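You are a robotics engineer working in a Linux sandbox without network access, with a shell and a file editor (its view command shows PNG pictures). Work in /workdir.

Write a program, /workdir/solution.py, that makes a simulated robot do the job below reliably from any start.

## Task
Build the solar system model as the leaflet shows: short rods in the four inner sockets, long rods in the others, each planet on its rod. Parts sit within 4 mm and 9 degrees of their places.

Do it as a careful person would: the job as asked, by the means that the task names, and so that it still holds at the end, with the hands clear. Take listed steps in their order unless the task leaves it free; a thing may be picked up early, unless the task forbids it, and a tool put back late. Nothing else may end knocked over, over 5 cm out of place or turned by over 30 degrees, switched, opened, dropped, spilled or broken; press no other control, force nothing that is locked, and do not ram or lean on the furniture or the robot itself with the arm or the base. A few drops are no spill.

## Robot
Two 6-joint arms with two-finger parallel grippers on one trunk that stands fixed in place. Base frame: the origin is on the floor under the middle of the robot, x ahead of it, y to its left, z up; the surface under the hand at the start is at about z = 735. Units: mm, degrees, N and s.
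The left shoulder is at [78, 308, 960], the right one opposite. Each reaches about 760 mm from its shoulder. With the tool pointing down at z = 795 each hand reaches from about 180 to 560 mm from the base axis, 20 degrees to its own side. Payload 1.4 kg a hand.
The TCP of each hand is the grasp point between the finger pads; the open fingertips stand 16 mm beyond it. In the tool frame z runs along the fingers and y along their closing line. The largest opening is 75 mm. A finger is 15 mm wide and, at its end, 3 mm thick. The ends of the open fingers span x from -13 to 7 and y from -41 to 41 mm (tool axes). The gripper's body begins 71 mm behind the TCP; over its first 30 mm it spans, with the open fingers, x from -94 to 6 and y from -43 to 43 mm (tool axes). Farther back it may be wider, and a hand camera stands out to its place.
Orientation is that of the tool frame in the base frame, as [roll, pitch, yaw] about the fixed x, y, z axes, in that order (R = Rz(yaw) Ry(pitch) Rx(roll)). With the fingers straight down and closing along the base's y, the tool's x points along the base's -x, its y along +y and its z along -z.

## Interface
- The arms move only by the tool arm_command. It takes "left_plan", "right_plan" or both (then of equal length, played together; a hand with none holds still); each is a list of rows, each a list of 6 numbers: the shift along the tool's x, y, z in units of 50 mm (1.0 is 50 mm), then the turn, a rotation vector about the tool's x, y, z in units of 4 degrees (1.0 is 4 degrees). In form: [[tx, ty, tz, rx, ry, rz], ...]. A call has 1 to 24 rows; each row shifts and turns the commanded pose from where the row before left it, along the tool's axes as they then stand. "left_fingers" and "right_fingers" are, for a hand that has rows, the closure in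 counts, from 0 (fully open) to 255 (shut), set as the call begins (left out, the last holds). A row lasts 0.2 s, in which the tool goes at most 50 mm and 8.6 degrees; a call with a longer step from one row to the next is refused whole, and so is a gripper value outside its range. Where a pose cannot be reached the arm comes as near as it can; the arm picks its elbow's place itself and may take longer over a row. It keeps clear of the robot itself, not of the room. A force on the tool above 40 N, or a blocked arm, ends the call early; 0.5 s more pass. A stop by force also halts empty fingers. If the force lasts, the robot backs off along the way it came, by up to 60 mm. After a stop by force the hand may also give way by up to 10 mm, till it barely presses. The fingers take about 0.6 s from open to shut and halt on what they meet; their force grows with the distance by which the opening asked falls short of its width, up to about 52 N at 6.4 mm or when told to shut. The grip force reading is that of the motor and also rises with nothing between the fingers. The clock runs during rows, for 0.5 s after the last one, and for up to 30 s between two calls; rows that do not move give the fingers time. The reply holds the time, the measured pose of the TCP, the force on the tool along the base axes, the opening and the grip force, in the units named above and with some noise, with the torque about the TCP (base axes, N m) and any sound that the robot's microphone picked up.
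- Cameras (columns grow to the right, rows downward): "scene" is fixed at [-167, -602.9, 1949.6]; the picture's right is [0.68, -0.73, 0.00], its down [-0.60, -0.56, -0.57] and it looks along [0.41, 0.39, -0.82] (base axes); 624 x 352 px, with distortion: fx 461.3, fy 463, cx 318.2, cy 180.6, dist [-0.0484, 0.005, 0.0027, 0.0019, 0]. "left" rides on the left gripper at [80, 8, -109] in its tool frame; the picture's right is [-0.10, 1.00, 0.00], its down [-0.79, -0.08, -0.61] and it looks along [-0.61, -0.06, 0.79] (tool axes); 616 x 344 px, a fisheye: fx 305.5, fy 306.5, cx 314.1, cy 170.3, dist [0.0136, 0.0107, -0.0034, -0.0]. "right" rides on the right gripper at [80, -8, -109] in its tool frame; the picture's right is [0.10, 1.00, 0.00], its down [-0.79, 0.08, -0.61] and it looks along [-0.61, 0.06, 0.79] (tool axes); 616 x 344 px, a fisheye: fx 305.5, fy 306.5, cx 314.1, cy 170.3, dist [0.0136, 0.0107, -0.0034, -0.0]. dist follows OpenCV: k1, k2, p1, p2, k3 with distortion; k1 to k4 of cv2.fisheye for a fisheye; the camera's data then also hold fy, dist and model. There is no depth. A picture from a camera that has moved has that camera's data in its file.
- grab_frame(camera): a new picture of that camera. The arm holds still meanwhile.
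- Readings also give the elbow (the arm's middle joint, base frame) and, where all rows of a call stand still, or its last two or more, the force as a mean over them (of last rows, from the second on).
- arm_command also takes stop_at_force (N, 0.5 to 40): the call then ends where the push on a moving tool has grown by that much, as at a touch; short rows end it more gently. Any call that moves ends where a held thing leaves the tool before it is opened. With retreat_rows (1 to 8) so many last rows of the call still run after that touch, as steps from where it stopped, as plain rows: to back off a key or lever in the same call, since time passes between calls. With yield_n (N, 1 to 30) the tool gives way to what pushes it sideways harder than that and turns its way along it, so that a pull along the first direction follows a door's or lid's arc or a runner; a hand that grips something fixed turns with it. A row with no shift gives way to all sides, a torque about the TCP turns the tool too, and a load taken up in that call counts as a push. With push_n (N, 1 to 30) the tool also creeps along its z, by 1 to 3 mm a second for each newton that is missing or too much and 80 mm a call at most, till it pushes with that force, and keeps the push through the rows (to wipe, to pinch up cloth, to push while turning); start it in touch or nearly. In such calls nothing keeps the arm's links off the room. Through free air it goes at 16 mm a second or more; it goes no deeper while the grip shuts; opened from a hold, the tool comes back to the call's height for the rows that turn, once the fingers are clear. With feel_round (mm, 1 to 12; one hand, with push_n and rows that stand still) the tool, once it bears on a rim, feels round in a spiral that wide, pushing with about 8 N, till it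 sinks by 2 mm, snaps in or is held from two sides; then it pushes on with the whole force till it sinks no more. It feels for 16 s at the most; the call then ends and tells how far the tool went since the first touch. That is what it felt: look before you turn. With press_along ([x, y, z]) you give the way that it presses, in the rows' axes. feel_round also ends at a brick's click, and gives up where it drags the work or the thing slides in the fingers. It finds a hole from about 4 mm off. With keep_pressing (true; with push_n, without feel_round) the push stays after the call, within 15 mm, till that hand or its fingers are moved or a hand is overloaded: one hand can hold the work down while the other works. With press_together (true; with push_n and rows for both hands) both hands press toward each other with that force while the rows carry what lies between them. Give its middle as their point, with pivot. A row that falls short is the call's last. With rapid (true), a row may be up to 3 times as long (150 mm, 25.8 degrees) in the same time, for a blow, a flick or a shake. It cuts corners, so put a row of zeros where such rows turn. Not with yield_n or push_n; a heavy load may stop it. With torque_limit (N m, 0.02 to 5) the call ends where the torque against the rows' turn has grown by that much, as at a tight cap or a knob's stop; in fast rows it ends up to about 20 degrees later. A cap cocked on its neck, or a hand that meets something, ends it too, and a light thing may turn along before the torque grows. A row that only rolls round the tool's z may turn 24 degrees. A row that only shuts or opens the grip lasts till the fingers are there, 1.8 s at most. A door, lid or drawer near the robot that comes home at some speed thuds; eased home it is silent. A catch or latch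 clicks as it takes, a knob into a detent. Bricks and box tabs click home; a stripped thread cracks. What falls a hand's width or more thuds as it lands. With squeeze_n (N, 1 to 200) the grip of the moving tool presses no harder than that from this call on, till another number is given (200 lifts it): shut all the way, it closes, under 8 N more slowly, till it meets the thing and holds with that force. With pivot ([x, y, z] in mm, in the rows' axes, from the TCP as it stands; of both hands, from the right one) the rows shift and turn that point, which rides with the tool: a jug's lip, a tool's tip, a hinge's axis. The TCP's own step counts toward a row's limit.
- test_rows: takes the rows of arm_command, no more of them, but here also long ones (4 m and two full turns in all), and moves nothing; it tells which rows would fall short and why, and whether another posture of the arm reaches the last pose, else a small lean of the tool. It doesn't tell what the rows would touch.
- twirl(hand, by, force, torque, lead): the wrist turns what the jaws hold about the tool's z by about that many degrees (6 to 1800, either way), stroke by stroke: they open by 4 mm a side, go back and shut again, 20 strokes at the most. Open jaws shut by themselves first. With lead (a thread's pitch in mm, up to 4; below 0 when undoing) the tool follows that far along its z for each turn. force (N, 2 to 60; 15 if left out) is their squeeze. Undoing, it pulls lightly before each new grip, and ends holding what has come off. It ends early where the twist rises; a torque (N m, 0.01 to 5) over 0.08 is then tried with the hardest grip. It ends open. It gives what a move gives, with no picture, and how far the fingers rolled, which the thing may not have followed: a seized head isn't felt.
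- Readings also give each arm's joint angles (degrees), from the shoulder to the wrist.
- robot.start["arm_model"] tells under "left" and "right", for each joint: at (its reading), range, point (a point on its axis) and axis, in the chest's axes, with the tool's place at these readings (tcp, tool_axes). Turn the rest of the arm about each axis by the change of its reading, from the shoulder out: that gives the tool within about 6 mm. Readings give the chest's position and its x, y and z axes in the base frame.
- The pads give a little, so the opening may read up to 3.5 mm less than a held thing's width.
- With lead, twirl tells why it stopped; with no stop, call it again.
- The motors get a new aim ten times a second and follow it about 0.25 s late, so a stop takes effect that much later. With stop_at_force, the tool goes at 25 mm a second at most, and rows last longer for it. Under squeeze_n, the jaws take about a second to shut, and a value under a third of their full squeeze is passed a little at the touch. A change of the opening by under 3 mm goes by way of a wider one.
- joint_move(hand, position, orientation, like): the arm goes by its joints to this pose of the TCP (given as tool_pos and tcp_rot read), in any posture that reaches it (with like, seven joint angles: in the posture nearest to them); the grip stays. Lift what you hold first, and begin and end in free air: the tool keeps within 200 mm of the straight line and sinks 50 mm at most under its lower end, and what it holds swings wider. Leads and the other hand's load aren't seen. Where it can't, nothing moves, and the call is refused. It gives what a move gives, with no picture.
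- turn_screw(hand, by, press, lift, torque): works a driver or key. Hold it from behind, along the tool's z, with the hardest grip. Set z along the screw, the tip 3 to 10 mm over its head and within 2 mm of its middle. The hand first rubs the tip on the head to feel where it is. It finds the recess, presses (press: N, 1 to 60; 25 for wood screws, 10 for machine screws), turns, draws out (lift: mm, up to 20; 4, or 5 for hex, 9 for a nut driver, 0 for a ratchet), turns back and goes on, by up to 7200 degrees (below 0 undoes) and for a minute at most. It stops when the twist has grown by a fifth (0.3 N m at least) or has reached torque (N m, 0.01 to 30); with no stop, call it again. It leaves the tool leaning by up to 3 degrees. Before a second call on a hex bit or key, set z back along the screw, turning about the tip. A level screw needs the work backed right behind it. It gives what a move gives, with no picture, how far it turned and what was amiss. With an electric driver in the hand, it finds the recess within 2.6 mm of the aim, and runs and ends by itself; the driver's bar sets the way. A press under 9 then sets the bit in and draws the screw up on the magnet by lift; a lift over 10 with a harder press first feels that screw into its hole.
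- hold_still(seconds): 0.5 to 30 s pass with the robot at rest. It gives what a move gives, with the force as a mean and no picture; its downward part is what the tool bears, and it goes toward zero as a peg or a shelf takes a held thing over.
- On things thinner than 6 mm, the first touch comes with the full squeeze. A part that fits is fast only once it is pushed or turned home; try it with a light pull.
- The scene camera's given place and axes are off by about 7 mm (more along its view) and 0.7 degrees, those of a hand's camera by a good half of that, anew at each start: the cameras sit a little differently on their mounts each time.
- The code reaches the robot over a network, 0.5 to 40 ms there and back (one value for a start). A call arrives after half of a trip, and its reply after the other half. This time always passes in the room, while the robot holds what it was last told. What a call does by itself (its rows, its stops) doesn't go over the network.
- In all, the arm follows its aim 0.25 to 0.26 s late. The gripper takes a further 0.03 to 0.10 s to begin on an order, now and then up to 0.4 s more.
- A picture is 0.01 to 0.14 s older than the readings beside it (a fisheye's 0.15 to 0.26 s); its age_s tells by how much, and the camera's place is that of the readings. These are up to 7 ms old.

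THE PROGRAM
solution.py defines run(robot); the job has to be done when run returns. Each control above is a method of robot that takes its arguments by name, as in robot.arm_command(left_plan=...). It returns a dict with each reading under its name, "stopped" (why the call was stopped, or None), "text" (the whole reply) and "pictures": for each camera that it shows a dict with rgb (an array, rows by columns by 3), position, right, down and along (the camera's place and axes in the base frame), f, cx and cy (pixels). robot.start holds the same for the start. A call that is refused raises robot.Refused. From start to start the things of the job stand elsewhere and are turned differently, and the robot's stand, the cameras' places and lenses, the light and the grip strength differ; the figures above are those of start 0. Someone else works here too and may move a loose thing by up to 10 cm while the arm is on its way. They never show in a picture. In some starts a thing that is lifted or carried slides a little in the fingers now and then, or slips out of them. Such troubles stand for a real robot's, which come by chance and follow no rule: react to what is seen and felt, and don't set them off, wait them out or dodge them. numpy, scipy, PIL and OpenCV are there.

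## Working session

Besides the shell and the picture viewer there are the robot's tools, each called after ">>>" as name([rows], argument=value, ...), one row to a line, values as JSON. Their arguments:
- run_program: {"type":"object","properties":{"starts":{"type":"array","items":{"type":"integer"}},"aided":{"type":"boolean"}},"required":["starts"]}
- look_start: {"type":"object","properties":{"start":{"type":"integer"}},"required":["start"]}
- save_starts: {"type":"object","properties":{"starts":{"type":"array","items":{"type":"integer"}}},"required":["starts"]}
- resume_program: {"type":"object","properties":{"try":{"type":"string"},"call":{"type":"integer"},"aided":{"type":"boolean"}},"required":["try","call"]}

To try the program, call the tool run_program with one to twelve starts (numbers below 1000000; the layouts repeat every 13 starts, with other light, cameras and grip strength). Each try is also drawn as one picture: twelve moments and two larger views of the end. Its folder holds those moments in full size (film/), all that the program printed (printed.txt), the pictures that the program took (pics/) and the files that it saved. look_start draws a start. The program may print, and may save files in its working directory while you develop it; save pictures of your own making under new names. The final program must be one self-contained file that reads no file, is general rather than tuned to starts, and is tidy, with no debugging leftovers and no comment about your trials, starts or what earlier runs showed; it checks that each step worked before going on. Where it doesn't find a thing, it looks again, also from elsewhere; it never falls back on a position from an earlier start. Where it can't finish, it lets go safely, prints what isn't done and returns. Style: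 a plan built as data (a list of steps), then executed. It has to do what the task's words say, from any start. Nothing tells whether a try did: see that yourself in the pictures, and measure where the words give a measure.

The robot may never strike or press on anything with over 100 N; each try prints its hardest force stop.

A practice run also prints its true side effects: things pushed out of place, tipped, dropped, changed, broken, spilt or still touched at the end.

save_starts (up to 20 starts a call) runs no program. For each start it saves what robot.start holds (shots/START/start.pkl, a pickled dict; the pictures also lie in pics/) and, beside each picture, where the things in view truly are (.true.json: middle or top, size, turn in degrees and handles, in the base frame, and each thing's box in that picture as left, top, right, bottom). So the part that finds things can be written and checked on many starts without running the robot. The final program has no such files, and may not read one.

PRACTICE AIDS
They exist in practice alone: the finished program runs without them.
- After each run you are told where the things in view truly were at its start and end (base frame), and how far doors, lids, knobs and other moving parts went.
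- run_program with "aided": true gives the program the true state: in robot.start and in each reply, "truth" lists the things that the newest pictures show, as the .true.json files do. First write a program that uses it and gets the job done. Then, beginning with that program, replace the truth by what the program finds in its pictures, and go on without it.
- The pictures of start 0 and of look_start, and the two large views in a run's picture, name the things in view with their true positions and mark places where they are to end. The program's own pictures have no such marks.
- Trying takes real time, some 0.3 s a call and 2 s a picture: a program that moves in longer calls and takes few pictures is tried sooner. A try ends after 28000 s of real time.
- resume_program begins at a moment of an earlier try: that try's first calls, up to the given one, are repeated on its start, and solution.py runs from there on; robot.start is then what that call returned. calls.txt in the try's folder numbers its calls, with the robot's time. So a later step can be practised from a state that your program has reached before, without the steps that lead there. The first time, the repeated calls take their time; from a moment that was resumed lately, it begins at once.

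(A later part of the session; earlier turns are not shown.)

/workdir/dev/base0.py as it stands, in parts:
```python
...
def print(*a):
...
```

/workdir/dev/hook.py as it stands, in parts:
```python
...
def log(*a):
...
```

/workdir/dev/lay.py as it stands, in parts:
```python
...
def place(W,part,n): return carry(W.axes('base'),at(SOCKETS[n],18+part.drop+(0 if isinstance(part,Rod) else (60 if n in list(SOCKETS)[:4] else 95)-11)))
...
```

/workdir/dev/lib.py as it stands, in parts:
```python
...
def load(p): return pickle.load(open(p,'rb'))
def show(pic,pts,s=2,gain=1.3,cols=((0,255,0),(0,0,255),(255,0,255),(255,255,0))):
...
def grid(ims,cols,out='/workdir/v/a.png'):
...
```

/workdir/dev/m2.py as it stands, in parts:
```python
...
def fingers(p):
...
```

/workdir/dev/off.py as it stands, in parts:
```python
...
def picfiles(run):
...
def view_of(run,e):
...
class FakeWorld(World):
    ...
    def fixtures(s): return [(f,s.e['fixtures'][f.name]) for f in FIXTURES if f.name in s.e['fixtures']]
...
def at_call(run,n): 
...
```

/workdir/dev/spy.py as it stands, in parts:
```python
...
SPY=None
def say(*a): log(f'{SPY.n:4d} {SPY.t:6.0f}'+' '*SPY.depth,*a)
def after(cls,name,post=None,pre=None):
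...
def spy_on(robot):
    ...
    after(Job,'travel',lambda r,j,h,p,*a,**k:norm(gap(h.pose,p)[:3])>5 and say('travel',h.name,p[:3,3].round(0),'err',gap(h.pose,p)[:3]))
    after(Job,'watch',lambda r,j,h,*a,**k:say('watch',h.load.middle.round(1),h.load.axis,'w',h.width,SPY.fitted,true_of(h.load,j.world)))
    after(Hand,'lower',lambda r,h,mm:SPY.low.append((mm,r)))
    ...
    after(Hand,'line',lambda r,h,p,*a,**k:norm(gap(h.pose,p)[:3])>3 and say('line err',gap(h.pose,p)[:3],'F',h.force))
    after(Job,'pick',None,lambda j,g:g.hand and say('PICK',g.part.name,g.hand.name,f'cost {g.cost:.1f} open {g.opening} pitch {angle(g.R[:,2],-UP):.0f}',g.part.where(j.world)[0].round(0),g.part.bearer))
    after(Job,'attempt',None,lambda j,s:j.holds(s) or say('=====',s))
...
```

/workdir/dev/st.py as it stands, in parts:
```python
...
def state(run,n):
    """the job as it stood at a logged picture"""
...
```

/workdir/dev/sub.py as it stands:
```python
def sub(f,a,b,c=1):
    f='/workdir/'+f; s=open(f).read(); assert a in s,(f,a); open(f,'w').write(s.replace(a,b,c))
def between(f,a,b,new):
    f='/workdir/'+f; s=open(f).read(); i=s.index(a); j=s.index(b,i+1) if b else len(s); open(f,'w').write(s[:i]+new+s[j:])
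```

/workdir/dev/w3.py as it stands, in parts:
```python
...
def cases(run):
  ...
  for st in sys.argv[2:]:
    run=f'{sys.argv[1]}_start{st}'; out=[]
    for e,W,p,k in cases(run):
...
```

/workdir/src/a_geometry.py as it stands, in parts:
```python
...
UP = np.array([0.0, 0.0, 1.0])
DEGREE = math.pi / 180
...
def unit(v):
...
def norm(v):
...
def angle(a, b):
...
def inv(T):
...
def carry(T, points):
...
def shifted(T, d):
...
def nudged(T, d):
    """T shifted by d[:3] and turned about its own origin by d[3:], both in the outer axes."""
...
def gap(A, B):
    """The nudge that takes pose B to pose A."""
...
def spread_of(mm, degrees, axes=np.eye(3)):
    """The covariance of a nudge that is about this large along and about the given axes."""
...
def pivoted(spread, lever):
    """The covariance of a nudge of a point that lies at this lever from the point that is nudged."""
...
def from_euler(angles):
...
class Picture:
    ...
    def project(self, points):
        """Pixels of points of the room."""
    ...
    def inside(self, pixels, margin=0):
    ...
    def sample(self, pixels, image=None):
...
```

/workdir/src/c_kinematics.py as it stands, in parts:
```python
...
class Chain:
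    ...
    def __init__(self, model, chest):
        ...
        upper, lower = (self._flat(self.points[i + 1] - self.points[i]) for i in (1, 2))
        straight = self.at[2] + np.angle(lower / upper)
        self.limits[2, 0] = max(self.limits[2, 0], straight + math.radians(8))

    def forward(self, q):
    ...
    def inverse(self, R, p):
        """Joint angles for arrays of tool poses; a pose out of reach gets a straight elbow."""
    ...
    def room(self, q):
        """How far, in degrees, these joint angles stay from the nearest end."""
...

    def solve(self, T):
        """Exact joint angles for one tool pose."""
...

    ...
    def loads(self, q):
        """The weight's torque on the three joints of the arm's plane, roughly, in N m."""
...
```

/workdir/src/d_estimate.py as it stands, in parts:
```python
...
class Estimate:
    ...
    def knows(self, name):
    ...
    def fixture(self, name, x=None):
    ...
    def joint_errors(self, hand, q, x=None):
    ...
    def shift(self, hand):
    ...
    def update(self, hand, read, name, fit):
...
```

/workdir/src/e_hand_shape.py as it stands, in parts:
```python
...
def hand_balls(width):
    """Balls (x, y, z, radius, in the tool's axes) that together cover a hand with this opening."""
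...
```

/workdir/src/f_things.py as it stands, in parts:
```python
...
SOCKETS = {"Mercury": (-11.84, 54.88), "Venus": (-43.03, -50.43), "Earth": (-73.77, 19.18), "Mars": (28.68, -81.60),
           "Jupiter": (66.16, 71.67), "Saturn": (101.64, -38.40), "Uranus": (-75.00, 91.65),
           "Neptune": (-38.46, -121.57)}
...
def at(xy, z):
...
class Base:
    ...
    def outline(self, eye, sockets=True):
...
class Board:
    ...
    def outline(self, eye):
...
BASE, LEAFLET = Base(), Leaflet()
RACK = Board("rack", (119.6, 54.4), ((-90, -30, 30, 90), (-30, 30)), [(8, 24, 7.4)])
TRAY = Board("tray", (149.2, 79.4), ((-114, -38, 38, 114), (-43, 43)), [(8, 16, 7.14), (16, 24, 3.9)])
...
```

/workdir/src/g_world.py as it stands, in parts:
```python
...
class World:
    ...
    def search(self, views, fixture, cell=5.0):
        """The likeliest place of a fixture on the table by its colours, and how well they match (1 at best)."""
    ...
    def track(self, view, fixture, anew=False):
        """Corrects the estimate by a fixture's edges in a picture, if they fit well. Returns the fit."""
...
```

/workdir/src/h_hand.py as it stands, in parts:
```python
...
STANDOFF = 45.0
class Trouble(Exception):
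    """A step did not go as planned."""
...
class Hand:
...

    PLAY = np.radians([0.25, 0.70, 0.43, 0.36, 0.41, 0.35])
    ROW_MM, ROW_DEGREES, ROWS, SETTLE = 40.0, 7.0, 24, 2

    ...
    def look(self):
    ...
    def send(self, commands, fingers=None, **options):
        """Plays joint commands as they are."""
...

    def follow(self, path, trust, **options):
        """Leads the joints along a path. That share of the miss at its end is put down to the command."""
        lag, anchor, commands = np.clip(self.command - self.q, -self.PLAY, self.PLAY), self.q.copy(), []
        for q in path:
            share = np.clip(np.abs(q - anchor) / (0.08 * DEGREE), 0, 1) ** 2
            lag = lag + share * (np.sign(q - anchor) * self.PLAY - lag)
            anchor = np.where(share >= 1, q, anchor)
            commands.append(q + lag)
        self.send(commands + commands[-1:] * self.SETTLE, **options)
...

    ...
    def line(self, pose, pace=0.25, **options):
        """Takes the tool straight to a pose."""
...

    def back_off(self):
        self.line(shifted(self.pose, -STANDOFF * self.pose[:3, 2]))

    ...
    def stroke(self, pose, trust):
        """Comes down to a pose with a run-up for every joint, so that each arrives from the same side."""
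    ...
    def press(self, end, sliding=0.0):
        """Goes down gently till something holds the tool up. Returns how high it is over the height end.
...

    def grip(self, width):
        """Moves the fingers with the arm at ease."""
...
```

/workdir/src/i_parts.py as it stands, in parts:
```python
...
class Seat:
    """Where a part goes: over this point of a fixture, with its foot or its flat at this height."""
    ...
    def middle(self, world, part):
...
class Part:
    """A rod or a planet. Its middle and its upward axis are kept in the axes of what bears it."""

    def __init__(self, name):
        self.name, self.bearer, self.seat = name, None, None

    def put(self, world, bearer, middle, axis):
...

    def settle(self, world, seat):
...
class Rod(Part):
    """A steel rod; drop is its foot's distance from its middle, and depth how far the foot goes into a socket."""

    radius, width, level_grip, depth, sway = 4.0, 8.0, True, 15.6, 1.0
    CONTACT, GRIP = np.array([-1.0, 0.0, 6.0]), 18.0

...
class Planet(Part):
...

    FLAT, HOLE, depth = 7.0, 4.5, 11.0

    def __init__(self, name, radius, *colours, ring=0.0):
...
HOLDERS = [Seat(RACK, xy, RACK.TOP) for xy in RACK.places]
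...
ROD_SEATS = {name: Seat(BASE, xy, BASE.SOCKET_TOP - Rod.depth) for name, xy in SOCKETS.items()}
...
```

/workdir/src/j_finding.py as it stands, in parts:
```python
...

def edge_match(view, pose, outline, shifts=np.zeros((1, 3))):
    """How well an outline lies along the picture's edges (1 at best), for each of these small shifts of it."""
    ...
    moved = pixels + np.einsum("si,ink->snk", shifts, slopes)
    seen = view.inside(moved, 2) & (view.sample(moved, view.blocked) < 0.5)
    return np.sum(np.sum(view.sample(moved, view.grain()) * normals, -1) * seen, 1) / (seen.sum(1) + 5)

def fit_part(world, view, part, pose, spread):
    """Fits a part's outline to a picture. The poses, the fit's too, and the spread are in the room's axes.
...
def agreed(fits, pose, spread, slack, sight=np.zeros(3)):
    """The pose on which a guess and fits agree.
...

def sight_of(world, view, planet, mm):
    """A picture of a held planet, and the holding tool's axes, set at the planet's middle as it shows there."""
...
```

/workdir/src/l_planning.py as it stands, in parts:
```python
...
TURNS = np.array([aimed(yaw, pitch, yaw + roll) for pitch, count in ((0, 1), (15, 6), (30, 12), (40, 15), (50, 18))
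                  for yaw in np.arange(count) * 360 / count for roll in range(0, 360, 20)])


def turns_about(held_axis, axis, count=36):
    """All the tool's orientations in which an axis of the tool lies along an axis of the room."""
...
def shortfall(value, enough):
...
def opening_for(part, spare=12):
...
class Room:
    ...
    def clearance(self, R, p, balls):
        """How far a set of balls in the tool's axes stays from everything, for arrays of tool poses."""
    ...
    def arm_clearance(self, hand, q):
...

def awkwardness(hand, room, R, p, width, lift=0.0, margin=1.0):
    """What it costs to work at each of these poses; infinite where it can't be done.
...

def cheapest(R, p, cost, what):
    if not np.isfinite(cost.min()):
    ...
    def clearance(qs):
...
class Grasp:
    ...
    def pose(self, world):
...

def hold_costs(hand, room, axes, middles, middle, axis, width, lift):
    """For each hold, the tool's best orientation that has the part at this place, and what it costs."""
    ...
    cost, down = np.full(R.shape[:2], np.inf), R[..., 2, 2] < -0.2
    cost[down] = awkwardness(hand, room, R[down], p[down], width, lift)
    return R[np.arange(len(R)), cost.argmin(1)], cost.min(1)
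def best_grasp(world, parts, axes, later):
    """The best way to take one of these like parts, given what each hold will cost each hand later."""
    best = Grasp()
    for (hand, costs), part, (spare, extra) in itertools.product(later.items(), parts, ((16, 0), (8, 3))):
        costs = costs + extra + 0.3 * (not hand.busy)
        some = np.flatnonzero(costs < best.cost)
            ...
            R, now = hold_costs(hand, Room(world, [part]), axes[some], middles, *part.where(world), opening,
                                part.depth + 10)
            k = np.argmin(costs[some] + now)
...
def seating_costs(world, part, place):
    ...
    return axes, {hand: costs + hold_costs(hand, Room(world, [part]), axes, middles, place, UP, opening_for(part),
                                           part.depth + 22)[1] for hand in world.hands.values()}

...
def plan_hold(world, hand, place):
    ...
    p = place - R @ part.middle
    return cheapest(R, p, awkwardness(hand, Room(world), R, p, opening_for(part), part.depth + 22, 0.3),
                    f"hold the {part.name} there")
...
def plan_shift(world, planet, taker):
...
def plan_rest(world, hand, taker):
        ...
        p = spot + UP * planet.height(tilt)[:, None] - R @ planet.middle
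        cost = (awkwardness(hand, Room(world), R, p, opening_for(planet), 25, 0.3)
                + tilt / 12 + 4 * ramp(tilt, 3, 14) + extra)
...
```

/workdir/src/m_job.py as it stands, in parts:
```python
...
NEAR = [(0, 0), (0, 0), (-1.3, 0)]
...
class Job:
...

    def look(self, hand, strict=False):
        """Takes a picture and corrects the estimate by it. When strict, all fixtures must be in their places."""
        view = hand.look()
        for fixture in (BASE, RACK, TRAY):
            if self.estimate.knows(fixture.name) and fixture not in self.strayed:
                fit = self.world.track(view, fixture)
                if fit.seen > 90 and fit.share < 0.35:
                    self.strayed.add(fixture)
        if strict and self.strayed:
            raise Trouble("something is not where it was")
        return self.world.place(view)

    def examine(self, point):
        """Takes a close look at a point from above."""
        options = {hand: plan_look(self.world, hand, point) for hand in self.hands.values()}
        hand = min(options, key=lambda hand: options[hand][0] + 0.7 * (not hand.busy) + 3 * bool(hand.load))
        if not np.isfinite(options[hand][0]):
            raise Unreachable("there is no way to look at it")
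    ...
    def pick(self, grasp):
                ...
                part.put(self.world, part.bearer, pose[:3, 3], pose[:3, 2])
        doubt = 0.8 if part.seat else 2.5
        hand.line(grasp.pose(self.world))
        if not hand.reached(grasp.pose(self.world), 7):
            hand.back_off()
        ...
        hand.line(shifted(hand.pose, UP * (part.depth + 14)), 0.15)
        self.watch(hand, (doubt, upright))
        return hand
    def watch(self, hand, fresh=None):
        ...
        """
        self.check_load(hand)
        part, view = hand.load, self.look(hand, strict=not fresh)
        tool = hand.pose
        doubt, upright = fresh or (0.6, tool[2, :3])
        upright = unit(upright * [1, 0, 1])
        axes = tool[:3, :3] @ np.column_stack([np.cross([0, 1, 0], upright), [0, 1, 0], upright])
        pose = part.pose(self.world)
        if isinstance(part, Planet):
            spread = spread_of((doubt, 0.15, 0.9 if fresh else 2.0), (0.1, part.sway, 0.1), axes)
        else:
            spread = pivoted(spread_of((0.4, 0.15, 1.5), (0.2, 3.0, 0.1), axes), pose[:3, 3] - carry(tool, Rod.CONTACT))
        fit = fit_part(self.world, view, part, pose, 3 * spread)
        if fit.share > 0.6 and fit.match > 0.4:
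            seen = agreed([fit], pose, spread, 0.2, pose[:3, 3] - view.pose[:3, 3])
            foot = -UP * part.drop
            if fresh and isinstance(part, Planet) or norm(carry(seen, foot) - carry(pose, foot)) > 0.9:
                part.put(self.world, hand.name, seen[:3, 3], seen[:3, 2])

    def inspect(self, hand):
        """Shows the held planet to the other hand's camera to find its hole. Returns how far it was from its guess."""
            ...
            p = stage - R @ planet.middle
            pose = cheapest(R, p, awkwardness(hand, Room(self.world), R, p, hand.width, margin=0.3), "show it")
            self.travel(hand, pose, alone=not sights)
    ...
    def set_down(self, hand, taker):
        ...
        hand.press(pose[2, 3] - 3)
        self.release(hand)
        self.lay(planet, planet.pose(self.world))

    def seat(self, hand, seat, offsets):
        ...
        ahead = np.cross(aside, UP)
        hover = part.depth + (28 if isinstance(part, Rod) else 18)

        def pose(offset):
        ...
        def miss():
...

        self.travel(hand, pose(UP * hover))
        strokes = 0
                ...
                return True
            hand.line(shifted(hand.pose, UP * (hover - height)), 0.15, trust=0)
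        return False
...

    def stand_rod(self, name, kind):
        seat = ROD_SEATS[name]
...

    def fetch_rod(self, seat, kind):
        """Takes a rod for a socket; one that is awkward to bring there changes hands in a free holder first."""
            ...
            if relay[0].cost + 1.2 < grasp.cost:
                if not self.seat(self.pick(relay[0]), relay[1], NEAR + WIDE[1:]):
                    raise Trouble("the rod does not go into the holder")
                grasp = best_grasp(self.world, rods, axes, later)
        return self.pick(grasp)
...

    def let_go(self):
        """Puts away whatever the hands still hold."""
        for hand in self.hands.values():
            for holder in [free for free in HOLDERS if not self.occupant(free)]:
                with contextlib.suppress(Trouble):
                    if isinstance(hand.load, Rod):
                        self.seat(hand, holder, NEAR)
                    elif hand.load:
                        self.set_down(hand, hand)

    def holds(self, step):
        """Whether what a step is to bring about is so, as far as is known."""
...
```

```bash
cd /workdir/dev; cat > t5.py <<'E'
from off import *
import json
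run='022_start53'; L=load(f'/workdir/runs/{run}/log.pkl'); M={m[0]:m for m in L['moves']}
for n in (166,691,712,734):
    _,h,C,q,c,s=M[n]; print(n,h,c,len(C)); print(C[-8:]/DEGREE); print('read',q/DEGREE, json.load(open(picfiles(run)[n+1][:-3]+'json')).get('age_s'))
E
python t5.py;  sed -n '731,736p' ../runs/022_start53/calls.txt | cut -c1-160
```

```text
166 right follow 17
[[ 32.4   49.38  62.69  29.48  81.85 -10.43]
 [ 36.16  45.42  69.21  25.45  83.8   -7.77]
 [ 39.92  41.46  75.73  21.42  85.74  -5.11]
 [ 43.68  37.51  82.24  17.4   87.69  -2.46]
 [ 44.68  39.04  85.68  13.43  88.21  -1.75]
 [ 44.67  39.59  86.46  12.1   88.2   -1.76]
 [ 44.67  39.59  86.46  12.1   88.2   -1.76]
 [ 44.67  39.59  86.46  12.1   88.2   -1.76]]
read [44.62 39.61 84.65 13.29 87.76 -1.91] 0.178
691 left follow 19
[[16.58 52.29 35.02 76.49 94.09  0.5 ]
 [20.46 57.04 28.46 76.92 94.49  0.43]
 [22.41 60.77 26.07 72.32 94.7   0.34]
 [22.38 63.65 28.43 64.23 94.69  0.25]
 [22.35 65.61 29.58 58.5  94.68  0.19]
 [22.35 66.17 29.92 56.87 94.68  0.16]
 [22.35 66.17 29.92 56.87 94.68  0.16]
 [22.35 66.17 29.92 56.87 94.68  0.16]]
read [22.13 67.19 25.91 58.   93.97 -0.07] 0.219
712 left follow 11
[[25.17 40.24 55.05 60.66 97.58  8.3 ]
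 [24.37 46.99 48.06 59.84 96.67  6.16]
 [23.55 53.88 40.92 59.01 95.75  3.98]
 [22.74 60.8  33.74 58.21 94.82  1.8 ]
 [22.17 65.66 28.67 57.67 94.17  0.28]
 [22.01 67.06 27.2  57.52 93.99 -0.15]
 [22.01 67.06 27.2  57.52 93.99 -0.15]
 [22.01 67.06 27.2  57.52 93.99 -0.15]]
read [22.17 66.45 26.96 57.51 94.04  0.23] 0.234
734 left follow 6
[[22.51 64.39 29.94 57.04 94.57  0.04]
 [22.13 65.72 28.73 57.66 93.76  0.71]
 [21.93 66.96 27.59 58.25 93.68  0.81]
 [21.92 67.31 27.26 58.41 93.66  0.84]
 [21.92 67.31 27.26 58.41 93.66  0.84]
 [21.92 67.31 27.26 58.41 93.66  0.84]]
read [22.04 68.15 24.48 59.72 93.8   0.57] 0.217
731 1350.8 s grab_frame
732 1354.5 s arm_command
733 1356.5 s arm_command
734 1358.3 s arm_command
735 1358.3 s grab_frame
736 1361.6 s arm_command
```

```bash
cd /workdir/dev; cat > t6.py <<'E'
from off import *
run='022_start53'; ims=[]
for n in (735,742,165,188):
    e,v,W=at_call(run,n); ims.append(show(v,[v.project(carry(T,f.outline(carry(inv(T),v.pose[:3,3])).points)) for f,T in W.fixtures() if f is not LEAFLET],1.4,1.1))
grid(ims,2)
print([t for t in load(f'/workdir/runs/{run}/log.pkl')['tracks'] if t[0] in (154,158,160,163,165,167,188,688,690,692,713,735,737,742)])
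E
python t6.py
```

```text
[(154, 'base', 28, 26), (154, 'rack', 0, 0), (154, 'tray', 26, 25), (158, 'base', 96, 93), (158, 'rack', 0, 0), (158, 'tray', 15, 14), (160, 'base', 206, 184), (160, 'rack', 170, 141), (160, 'tray', 35, 33), (163, 'base', 57, 50), (163, 'rack', 79, 58), (163, 'tray', 0, 0), (165, 'base', 132, 110), (165, 'rack', 156, 119), (165, 'tray', 22, 19), (167, 'base', 397, 70), (167, 'rack', 215, 25), (167, 'tray', 0, 0), (188, 'base', 234, 201), (188, 'rack', 122, 85), (188, 'tray', 0, 0), (688, 'base', 59, 56), (688, 'rack', 83, 80), (688, 'tray', 0, 0), (690, 'base', 72, 69), (690, 'rack', 70, 68), (690, 'tray', 0, 0), (692, 'base', 41, 0), (692, 'rack', 0, 0), (692, 'tray', 95, 25), (713, 'base', 42, 0), (713, 'rack', 0, 0), (713, 'tray', 96, 15), (735, 'base', 64, 58), (735, 'rack', 0, 0), (735, 'tray', 98, 97), (737, 'base', 65, 59), (737, 'rack', 0, 0), (737, 'tray', 96, 93), (742, 'base', 100, 96), (742, 'rack', 0, 0), (742, 'tray', 100, 97)]
```

View /workdir/v/a.png

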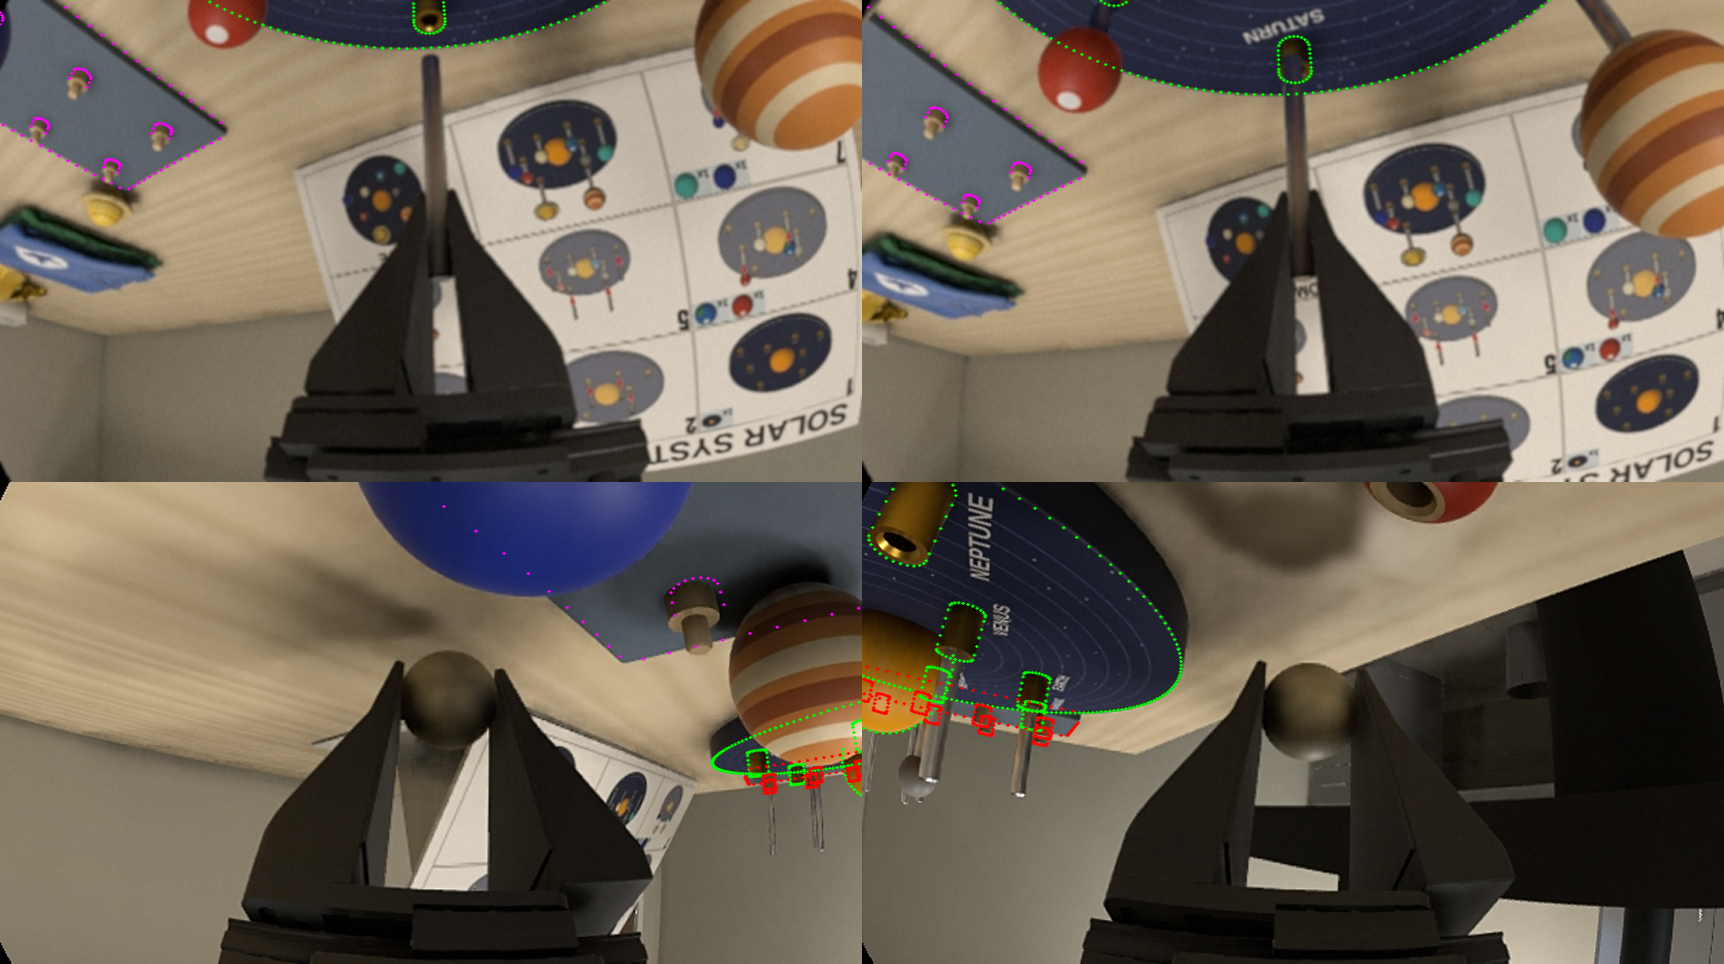

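```bash
cd /workdir/dev; cat > t7.py <<'E'
from lib import *
import re
Z=[];H=[]
for f in sorted(glob.glob('/workdir/runs/022_start*/out.txt')):
    if 'start59' in f: continue
    for l in open(f):
        if 'PICK' in l: d=15.6 if ' rod' in l else 11
        m=re.search(r'press from \[(.*?)\] strokes (\d+)',l)
        if m: v=np.array(m[1].split(),float); Z.append((v[2]-d-3,int(m[2]),d))
        m=re.search(r'press ended (\S+) miss \[',l)
        if m: H.append((float(m[1]),d))
Z=np.array(Z);H=np.array(H)
for k in (1,2,3,4,6): print(k,(Z[:,1]==k).sum(),np.percentile(Z[Z[:,1]==k,0],[0,5,50,95,100]))
for d in (15.6,11): h=H[H[:,1]==d,0]; print(d,len(h),np.percentile(h[h<3.5],[0,5,50,95,100]),np.sort(h[h>=3.5]))
E
python t7.py
```

```text
1 35 [-0.7  -0.3   1.7   4.15  5.2 ]
2 62 [-4.5  -1.9  -0.2   1.77  3.2 ]
3 47 [-5.1  -3.44 -0.4   1.04  2.1 ]
4 40 [-3.9  -1.72 -0.05  1.5   2.1 ]
6 33 [-3.6  -3.2   0.1   2.66  4.9 ]
15.6 126 [-1.8  -1.45 -0.5   2.1   3.2 ] [ 6.3  6.4 12.1 12.5 12.8 13.  13.3 13.3 13.4 13.5 13.6 13.7 13.8 14.  14.  14.1 14.1 14.2 14.2 14.3 14.4 14.4 14.4 14.5 14.6 14.7 14.9 15.1 15.8 16.1 16.6 17.2 17.5
 17.8 18.6]
11 114 [-3.   -1.7  -0.5   0.91  1.8 ] [ 8.4  9.5 10.  10.1 10.2 10.2 10.2 10.3 10.3 10.4 10.6 10.7 10.8 10.9 10.9 11.  11.2 11.3 11.3 11.4 11.5 11.7 11.8 11.9 11.9 12.1 12.1]
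```

```bash
cd /workdir; rm -rf src_bak2; cp -r src src_bak2; cd dev; python - <<'E'
from sub import *
# kinematics: slack
sub('src/c_kinematics.py','''        straight = self.at[2] + np.angle(lower / upper)
        self.limits[2, 0] = max(self.limits[2, 0], straight + math.radians(8))
''','''        self.straight, self.links = self.at[2] + np.angle(lower / upper), (abs(upper), abs(lower))
        self.limits[2, 0] = max(self.limits[2, 0], self.straight + math.radians(8))
''')
sub('src/c_kinematics.py','''    def solve(self, T):''','''    def slack(self, q):
        """How much farther the arm could stretch, in mm."""
        upper, lower = self.links
        return upper + lower - np.abs(upper + lower * np.exp(1j * (q[..., 2] - self.straight)))

    def solve(self, T):''')
# hand: play
sub('src/h_hand.py','''    PLAY = np.radians([0.25, 0.70, 0.43, 0.36, 0.41, 0.35])
''','''    PLAY, PLAY_PER_LOAD = np.radians([[0.25, 0.37, 0.45, 0.39, 0.40, 0.33], [0, 0.047, 0, 0, 0, 0]])
''')
sub('src/h_hand.py','''    def follow(self, path, trust, **options):''','''    def play(self, q):
        return self.PLAY + self.PLAY_PER_LOAD * abs(self.chain.loads(q)[0])

    def follow(self, path, trust, **options):''')
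sub('src/h_hand.py','''        lag, anchor, commands = np.clip(self.command - self.q, -self.PLAY, self.PLAY), self.q.copy(), []
''','''        play = self.play(self.q)
        lag, anchor, commands = np.clip((self.command - self.q) / play, -1, 1), self.q.copy(), []
''')
sub('src/h_hand.py','''            lag = lag + share * (np.sign(q - anchor) * self.PLAY - lag)''','''            lag = lag + share * (np.sign(q - anchor) - lag)''')
sub('src/h_hand.py','''            commands.append(q + lag)''','''            commands.append(q + lag * self.play(q))''')
sub('src/h_hand.py','''    def back_off(self):''','''    def close_in(self, pose):
        """Brings the fingers round a thing, with a halt on the way to take up the command's error."""
        self.line(shifted(pose, -14 * pose[:3, 2]), trust=0.8)
        self.line(pose)
        if norm(gap(self.pose, pose)[:3]) > 4.5:
            self.line(pose)

    def back_off(self):''')
sub('src/h_hand.py','''    def grip(self, width):''','''    def settle(self):
        self.send([self.command] * 2)

    def grip(self, width):''')
# parts
sub('src/i_parts.py','''    radius, width, level_grip, depth, sway = 4.0, 8.0, True, 15.6, 1.0
''','''    radius, width, level_grip, depth, hover, sway = 4.0, 8.0, True, 15.6, 42.0, 1.0
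''')
sub('src/i_parts.py','''    FLAT, HOLE, depth = 7.0, 4.5, 11.0
''','''    FLAT, HOLE, depth, hover = 7.0, 4.5, 11.0, 29.0
''')
sub('src/i_parts.py','''    """A rod or a planet. Its middle and its upward axis are kept in the axes of what bears it."""
''','''    """A rod or a planet. Its middle and its upward axis are kept in the axes of what bears it.

    depth is how far it sinks into its seat, and hover how high over that place it is brought first.
    """
''')
sub('src/i_parts.py','''"""A steel rod; drop is its foot's distance from its middle, and depth how far the foot goes into a socket."""''','''"""A steel rod; drop is its foot's distance from its middle."""''')
# planning
between('src/l_planning.py','def awkwardness(','def cheapest(','''def awkwardness(hand, room, R, p, width, lift=0.0, margin=2.0):
    """What it costs to work at each of these poses; infinite where not even this margin, in mm, is left.

    The open hand comes and goes along its fingers, and what it holds is lifted or lowered by lift.
    """
    offsets = [-STANDOFF * R[:, :, 2], -0.4 * STANDOFF * R[:, :, 2], np.zeros_like(p) + UP * lift, np.zeros_like(p)]
    spare = slack = np.inf
    for offset in offsets[::2] + offsets[-1:]:
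        q = hand.chain.inverse(R, p + offset - hand.estimate.shift(hand.name))
        read = q - hand.estimate.joint_errors(hand.name, q)
        spare = np.minimum(spare, np.minimum(hand.chain.room(q) + 2, hand.chain.room(read)))
        slack = np.minimum(slack, hand.chain.slack(read))
    cost, clear = np.full(len(R), np.inf), np.full(len(R), -np.inf)
    good = spare > max(1.5 * margin, 1)
    for pose in hand.balked:
        good &= (np.linalg.norm(p - pose[:3, 3], axis=1) > 60) | (np.einsum("nij,ij->n", R, pose[:3, :3]) < 2.85)
    clear[good] = room.arm_clearance(hand, q[good])
    for offset in offsets[::-1]:
        good &= clear > margin
        clear[good] = np.minimum(clear[good], room.clearance(R[good], (p + offset)[good], hand_balls(width)))
    good &= clear > margin
    twist = (q[:, 4] / DEGREE - 90) ** 2 / 90 ** 2 + (q[:, 5] / DEGREE) ** 2 / 150 ** 2
    cost[good] = (12 * shortfall(clear, 9) + 2 * shortfall(clear, 22) + 4 * shortfall(spare, 18)
                  + 4 * shortfall(slack, 32) + twist)[good]
    return cost


''')
sub('src/l_planning.py','''def hold_costs(hand, room, axes, middles, middle, axis, width, lift):''','''def hold_costs(hand, room, axes, middles, middle, axis, *moves):''')
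sub('src/l_planning.py','''awkwardness(hand, room, R[down], p[down], width, lift)''','''awkwardness(hand, room, R[down], p[down], *moves)''')
sub('src/l_planning.py','''    for (hand, costs), part, (spare, extra) in itertools.product(later.items(), parts, ((16, 0), (8, 3))):
''','''    for (spare, margin, extra), (hand, costs), part in itertools.product(SQUEEZES, later.items(), parts):
''')
sub('src/l_planning.py','''                                part.depth + 10)''','''                                part.depth + 14, margin)''')
sub('src/l_planning.py','''                  for yaw in np.arange(count) * 360 / count for roll in range(0, 360, 20)])
''','''                  for yaw in np.arange(count) * 360 / count for roll in range(0, 360, 20)])
# For ever tighter places: how much wider than a part the fingers open, the margin they keep, and the extra cost.
SQUEEZES = ((16, 2.0, 0), (8, 2.0, 3), (8, -1.5, 6))
''')
sub('src/l_planning.py','''                                           part.depth + 22)[1]''','''                                           part.hover)[1]''')
sub('src/l_planning.py','''opening_for(part), part.depth + 22, 0.3),''','''opening_for(part), part.hover, 0.5),''')
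sub('src/l_planning.py','''opening_for(planet), 25, 0.3)''','''opening_for(planet), 25, 0.5)''')
sub('src/m_job.py','''hand.width, margin=0.3)''','''hand.width, margin=0.5)''')
# finding
sub('src/j_finding.py','''def edge_match(view, pose, outline, shifts=np.zeros((1, 3))):''','''def edge_match(view, pose, outline, shifts=np.zeros((1, 3)), masked=True):''')
sub('src/j_finding.py','''    seen = view.inside(moved, 2) & (view.sample(moved, view.blocked) < 0.5)
''','''    seen = view.inside(moved, 2) & (masked * view.sample(moved, view.blocked) < 0.5)
''')
sub('src/j_finding.py','''def sight_of(''','''def follow_planet(world, view, planet, doubt, upright):
    """The pose of a held planet, if it shows well. doubt is that of its place, level and along the upright."""
    tool, pose = world.axes(planet.bearer), planet.pose(world)
    upright = unit(upright * [1, 0, 1])
    axes = tool[:3, :3] @ np.column_stack([np.cross([0, 1, 0], upright), [0, 1, 0], upright])
    spread = spread_of((doubt[0], 0.15, doubt[1]), (0.1, planet.sway, 0.1), axes)
    fit = fit_part(world, view, planet, pose, 3 * spread)
    if fit.share > 0.6 and fit.match > 0.4:
        return agreed([fit], pose, spread, 0.2, pose[:3, 3] - view.pose[:3, 3])
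    return pose


def follow_rod(world, view, rod):
    """The pose of a held rod by its two ends, which tell how far it has slid and swung in the fingers."""
    tool, pose = world.axes(rod.bearer), rod.pose(world)
    outline = rod.outline(carry(inv(pose), view.pose[:3, 3]))
    outline = outline[np.abs(outline.points @ pose[:3, :3].T @ tool[:3, 1]) < 3]
    slide, swing = np.mgrid[-12:12:49j, -12:12:49j].reshape(2, -1, 1)

    def shifts(along):
        return slide * pose[:3, 2] + swing * DEGREE * (along - rod.drop + rod.GRIP) * np.cross(tool[:3, 1], pose[:3, 2])

    match = sum(edge_match(view, pose, outline[outline.part == end], shifts(along), masked=False)
                for end, along in ((0, -rod.drop), (2, rod.drop)))
    best = np.argmax(match - 0.025 * np.abs(slide[:, 0]) - 0.035 * np.abs(swing[:, 0]))
    return nudged(pose, np.concatenate([shifts(0)[best], swing[best] * DEGREE * tool[:3, 1]]))


def sight_of(''')
# job
between('src/m_job.py','    def look(self, hand','    def examine(','''    def look(self, hand, strict=False):
        """Takes a picture and corrects the estimate by it. When strict, all fixtures must be in their places."""
        for again in (False, True):
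            if again:
                hand.settle()
            view = hand.look()
            fits = {fixture: self.world.track(view, fixture) for fixture in (BASE, RACK, TRAY)
                    if self.estimate.knows(fixture.name) and fixture not in self.strayed}
            astray = [fixture for fixture, fit in fits.items() if fit.seen > 90 and fit.share < 0.35]
            if not astray:
                break
        self.strayed.update(astray)
        if strict and self.strayed:
            raise Trouble("something is not where it was")
        return self.world.place(view)

''')
sub('src/m_job.py','''        hand.line(grasp.pose(self.world))
        if not hand.reached''','''        hand.close_in(grasp.pose(self.world))
        if not hand.reached''')
sub('src/m_job.py','''        doubt = 0.8 if part.seat else 2.5
''','''        doubt = 0.8 if part.seat else 2.5, 0.9
''')
between('src/m_job.py','        self.watch(hand, (doubt, upright))','    def inspect(','''        self.check_load(hand)
        if isinstance(part, Planet):
            pose = follow_planet(self.world, self.look(hand), part, doubt, upright)
            part.put(self.world, hand.name, pose[:3, 3], pose[:3, 2])
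        return hand

    def watch(self, hand):
        """Looks at what the hand holds and at what lies beyond it, and follows a planet that has slid."""
        self.check_load(hand)
        part, view = hand.load, self.look(hand, strict=True)
        if isinstance(part, Planet):
            pose, foot = follow_planet(self.world, view, part, (0.6, 2.0), hand.pose[2, :3]), -UP * part.drop
            if norm(carry(pose, foot) - carry(part.pose(self.world), foot)) > 0.9:
                part.put(self.world, hand.name, pose[:3, 3], pose[:3, 2])

''')
sub('src/m_job.py','''        hover = part.depth + (28 if isinstance(part, Rod) else 18)
''','')
between('src/m_job.py','        self.travel(hand, pose(UP * hover))','                self.release(hand)\n                part.settle','''        self.travel(hand, pose(UP * part.hover))
        strokes, above = 0, part.depth + 3
        for tries, (forward, sideways) in enumerate(offsets):
            self.watch(hand)
            offset = (forward - R[:, 2] @ ahead) * ahead + sideways * aside
            for count in range(6):
                strokes += 1
                aim = pose(offset + UP * (above + 2 * (strokes == 1)))
                hand.stroke(aim, max(1 / strokes, 0.35))
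                held_up = hand.pose[2, 3] - aim[2, 3]
                if strokes > 1 and held_up > 2.5:
                    above = min(above + held_up, part.hover - 6)
                self.look(hand, strict=True)
                if norm((miss() - offset)[:2]) < 0.6 + 0.1 * count:
                    break
            height = hand.press(hand.pose[2, 3] - miss()[2], part.depth - 4)
            self.check_load(hand)
            if -3.8 < height < min(3.5 + 2.5 * tries, part.depth - 6.5):
''')
sub('src/m_job.py','UP * (hover - height)','UP * (part.hover - height)')
between('src/m_job.py','    def stand_rod(','    def fetch_rod(','''    def plant(self, hand, seat):
        """Stands the held rod in a seat. If it doesn't go in, it is looked at anew for the next try."""
        if not self.seat(hand, seat, NEAR + WIDE[1:]):
            pose = follow_rod(self.world, self.look(hand), hand.load)
            hand.load.put(self.world, hand.name, pose[:3, 3], pose[:3, 2])
            raise Trouble("the rod does not go in")

    def stow(self, hand):
        """Stands the held rod in a free holder that the hand reaches."""
        for holder in HOLDERS:
            if hand.load and not self.occupant(holder):
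                with contextlib.suppress(Unreachable):
                    self.plant(hand, holder)

    def stand_rod(self, name, kind):
        seat = ROD_SEATS[name]
        hand = next((hand for hand in self.hands.values() if hand.load), None) or self.fetch_rod(seat, kind)
        try:
            self.plant(hand, seat)
        except Unreachable:
            self.stow(hand)
            raise

''')
sub('src/m_job.py','''                if not self.seat(self.pick(relay[0]), relay[1], NEAR + WIDE[1:]):
                    raise Trouble("the rod does not go into the holder")
''','''                self.plant(self.pick(relay[0]), relay[1])
''')
between('src/m_job.py','    def let_go(','    def holds(','''    def let_go(self):
        """Puts away whatever the hands still hold."""
        for hand, _ in itertools.product(self.hands.values(), range(2)):
            with contextlib.suppress(Trouble):
                if isinstance(hand.load, Rod):
                    self.stow(hand)
                elif hand.load:
                    self.set_down(hand, hand)

''')
sub('dev/spy.py',"say('watch',h.load.middle.round(1),h.load.axis,'w',h.width,SPY.fitted,","say('watch',h.load.middle.round(1),h.load.axis,'w',h.width,SPY.fitted if isinstance(h.load,Planet) else '',")
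sub('dev/spy.py',"    after(Job,'pick',None,","    after(Hand,'close_in',lambda r,h,p:say('closed in',gap(h.pose,p)[:3].round(1)))\n    after(Hand,'settle',lambda r,h:say('SECOND LOOK'))\n    after(Job,'pick',None,")
E
grep -n "pivoted" ../src/*.py; cat > w6.py <<'E'
from w3 import *
for st in sys.argv[2:]:
    run=f'{sys.argv[1]}_start{st}'; out=[]
    for e,W,p,k in cases(run):
        if k>1:
            T=p.pose(W); tool=W.axes(p.bearer); v=view_of(run,e); foot=carry(T,-UP*p.drop)
            bad=nudged(T,np.concatenate([T[:3,2]*5+np.cross(tool[:3,1],T[:3,2])*(6*DEGREE*(18-p.drop)),6*DEGREE*tool[:3,1]])); p.put(W,p.bearer,bad[:3,3],bad[:3,2])
            d=carry(follow_rod(W,v,p),-UP*p.drop)-foot; out.append(f'{d@T[:3,2]:.0f},{d@np.cross(tool[:3,1],T[:3,2]):.0f}')
    print(st,*out)
E
python w6.py 022 52 54 55 56 57 58 61 62 63 64
```

```text
../src/a_geometry.py:97:def pivoted(spread, lever):
52 1,-0 5,-4 -0,-1 5,-4 -0,-9 -1,-9 6,-4 11,-9 13,-9 -1,-15
54 -1,0 7,-4 -2,-6 7,-7 5,-4 -2,-6 3,-3 8,-5 -1,-7 -1,-4 14,-8 -0,-1 -1,-13 -1,-16
55 -1,-5 -1,-0 -4,-5 -1,-5 -0,0 0,-7 0,-7 13,-8 -1,-5
56 -0,1 0,2 -0,-0 -1,-1 5,-5 -1,0 -0,0 -1,-1 -2,-10 -0,-3 -2,-5 -1,-5 -1,-5 -1,-5 -1,-5 -1,-2 -2,-5
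57 -1,-5 5,-4 -2,-6 -1,-5 -1,-2 -1,-9 -1,-16 -0,-15 -1,-15 4,-2 -1,-1 -1,-13
58 -3,-9 -1,-4 -1,-5 -1,-5 -2,-12 -2,-13 -2,-12 8,-8 7,-5 -1,-1
61 -2,-5 -1,-5 5,-4 -1,-5 -1,1 -0,-1 3,-3 -1,-13
62 5,-4 6,-4 -3,-10 -0,-3 6,-5 -1,-1 -2,-12 -0,-9 7,-16 -1,-11 -1,-1
63 -2,-5 -3,-6 4,-5 -2,-6 10,-8 -0,-9 -1,-5 -0,-9 -1,-5 7,-4 -0,-1
64 -1,-5 -1,-5 7,-6 -1,-5 -1,-4 -1,-12 0,-7 14,-7 0,-1
```

```bash
cd /workdir/dev; python - <<'E'
from sub import *
between('src/j_finding.py','def follow_rod(','def sight_of(','''def follow_rod(world, view, rod):
    """The pose of a held rod that may have slid down, by its top, which shows in the gap between the fingers."""
    pose, closing = rod.pose(world), world.axes(rod.bearer)[:3, 1]
    outline = rod.outline(carry(inv(pose), view.pose[:3, 3]))
    top = outline[(outline.part == 2) & (np.abs(outline.points @ pose[:3, :3].T @ closing) < 3)]
    slides = np.arange(-1, 22, 0.5)
    match = [edge_match(view, shifted(pose, -slide * pose[:3, 2]), top, masked=False)[0] for slide in slides]
    slide = slides[np.argmax(match - 0.004 * slides)] - 1
    return shifted(pose, -slide * pose[:3, 2]) if slide > 3 and max(match) > max(match[:7]) + 0.15 else pose


''')
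between('src/m_job.py','    def watch(','    def inspect(','''    def watch(self, hand):
        """Looks at what the hand holds and at what lies beyond it, and follows a part that has slid."""
        self.check_load(hand)
        part, view = hand.load, self.look(hand, strict=True)
        if isinstance(part, Planet):
            pose = follow_planet(self.world, view, part, (0.6, 2.0), hand.pose[2, :3])
        else:
            pose = follow_rod(self.world, view, part)
        if norm(carry(pose, -UP * part.drop) - carry(part.pose(self.world), -UP * part.drop)) > 0.9:
            part.put(self.world, hand.name, pose[:3, 3], pose[:3, 2])

''')
between('src/m_job.py','    def plant(','    def stow(','''    def plant(self, hand, seat):
        if not self.seat(hand, seat, NEAR + WIDE[1:]):
            raise Trouble("the rod does not go in")

''')
sub('src/m_job.py','if strokes > 1 and held_up > 2.5:','if held_up > (2.5 if strokes > 1 else 5):')
E
sed -n 90,106p ../src/a_geometry.py; cat > w6.py <<'E'
from w3 import *
for st in sys.argv[2:]:
    run=f'{sys.argv[1]}_start{st}'; out=[]
    for e,W,p,k in cases(run):
        if k>1:
            T=p.pose(W); v=view_of(run,e); r=[]
            for s in (0,6,12):
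                p.put(W,p.bearer,T[:3,3]+s*T[:3,2],T[:3,2]); r.append(f'{(follow_rod(W,v,p)-T)[:3,3]@T[:3,2]:.0f}'.replace('-0','0'))
            out.append(','.join(r))
    print(st,*out)
E
python w6.py 022 52 53 54 55 56 57 58 61 62 63 64
```

```text
def spread_of(mm, degrees, axes=np.eye(3)):
    """The covariance of a nudge that is about this large along and about the given axes."""
    sizes = np.concatenate([np.broadcast_to(mm, 3), np.broadcast_to(degrees, 3) * DEGREE])
    root = np.kron(np.eye(2), axes) * sizes
    return root @ root.T


def pivoted(spread, lever):
    """The covariance of a nudge of a point that lies at this lever from the point that is nudged."""
    L = np.eye(6)
    L[:3, 3:] = np.cross(lever, np.eye(3))
    return L @ spread @ L.T


def from_euler(angles):
    return turn(UP, angles[2]) @ turn([0, 1, 0], angles[1]) @ turn([1, 0, 0], angles[0])

52 0,2,2 0,6,6 0,0,0 0,-1,-1 0,0,0 0,-1,-1 0,6,8 0,0,12 0,1,12 0,-1,-1
53 0,-3,-3 0,-3,-3 0,0,12 0,0,0 0,0,0 0,0,0 0,0,0 0,-1,12 0,-2,12 0,-1,-1 0,-1,-1 0,-1,-1 0,-1,-1 0,-1,-1 0,-1,-1
54 0,0,0 0,6,8 0,-1,-1 0,1,12 0,0,0 0,0,0 0,-1,-1 0,6,12 0,-1,-1 0,0,-1 0,0,0 0,0,0 0,0,0 0,0,-1
55 0,-1,-1 0,0,0 0,-3,-4 0,0,0 0,0,0 0,0,0 0,0,0 0,-3,12 0,0,0
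56 0,0,-1 0,0,0 0,0,0 0,-1,-1 0,6,-1 0,0,0 0,1,1 0,-1,0 0,-1,-1 0,-1,-1 0,-1,-1 0,-1,-1 0,-1,-1 0,-1,-1 0,-1,-1 0,-1,0 0,-1,-1
57 0,0,0 0,-1,0 0,-1,-1 0,-1,0 0,-1,0 0,0,0 0,-1,-1 0,0,0 0,0,0 0,6,12 0,0,0 0,0,0
58 0,0,-1 0,-1,0 0,0,0 0,-1,-1 0,0,0 0,0,0 0,0,-1 0,6,12 0,6,12 0,-1,-1
61 0,-1,-1 0,-1,-1 0,6,12 0,-1,0 0,-1,-1 0,1,0 0,6,4 0,6,-1
62 0,6,0 0,0,-1 0,-1,-1 0,0,0 0,6,0 0,0,0 0,0,0 0,0,0 0,6,12 0,0,0 0,-1,-1
63 0,-1,12 0,-1,-1 0,6,4 0,-1,-1 0,0,12 0,-1,-1 0,0,0 0,-1,-1 0,0,0 0,6,0 0,1,1
64 0,-1,-1 0,-1,-1 0,6,12 0,-1,-1 0,0,0 0,1,1 0,1,1 0,-1,12 0,1,0
```

```bash
cd /workdir/dev; python - <<'E'
from sub import *
between('src/a_geometry.py','def pivoted(','def from_euler(','')
E
cat > q13.py <<'E'
from st import *
import time
run='022_start61'; job,W=state(run,123); p=job.planets['Mercury']; pl=Seat(BASE,SOCKETS['Mercury'],18+60-11).middle(W,p); t=time.time()
axes,later=seating_costs(W,p,pl); g=best_grasp(W,[p],axes,later); print(g.cost,g.hand and (g.hand.name,g.opening,g.R.T@UP,g.R[:,2]),time.time()-t)
g=plan_shift(W,p,job.hands['right']); print(g.cost,g.hand and (g.hand.name,g.opening,g.R.T@UP,g.R[:,2]),time.time()-t)
E
python q13.py & python q4.py; wait
```

```text
6.5671213938252535 ('right', 40.0, array([ 0.26,  0.  , -0.97]), array([-0.26,  0.  , -0.97])) 1.1908297538757324
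6.657124669428052 ('right', 40.0, array([ 0.26,  0.  , -0.97]), array([-0.26,  0.  , -0.97])) 2.5593793392181396Traceback (most recent call last):
  File "/workdir/dev/q4.py", line 8, in <module>
    pl=place(W,parts[0],n); axes,later=seating_costs(W,parts[0],pl); g=best_grasp(W,parts,axes,later); ideal=min(c.min() for c in later.values())
                                       ~~~~~~~~~~~~~^^^^^^^^^^^^^^^
  File "/workdir/src/l_planning.py", line 204, in seating_costs
    return axes, {hand: costs + hold_costs(hand, Room(world, [part]), axes, middles, place, UP, opening_for(part),
                                ~~~~~~~~~~^^^^^^^^^^^^^^^^^^^^^^^^^^^^^^^^^^^^^^^^^^^^^^^^^^^^^^^^^^^^^^^^^^^^^^^^
                                           part.hover)[1] for hand in world.hands.values()}
                                           ^^^^^^^^^^^
  File "/workdir/src/l_planning.py", line 179, in hold_costs
    cost[down] = awkwardness(hand, room, R[down], p[down], *moves)
                 ~~~~~~~~~~~^^^^^^^^^^^^^^^^^^^^^^^^^^^^^^^^^^^^^^
  File "/workdir/src/l_planning.py", line 82, in awkwardness
    slack = np.minimum(slack, hand.chain.slack(read))
                              ~~~~~~~~~~~~~~~~^^^^^^
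  File "/workdir/src/c_kinematics.py", line 81, in slack
    upper, lower = self.links
                   ^^^^^^^^^^
AttributeError: 'Chain' object has no attribute 'links'
```

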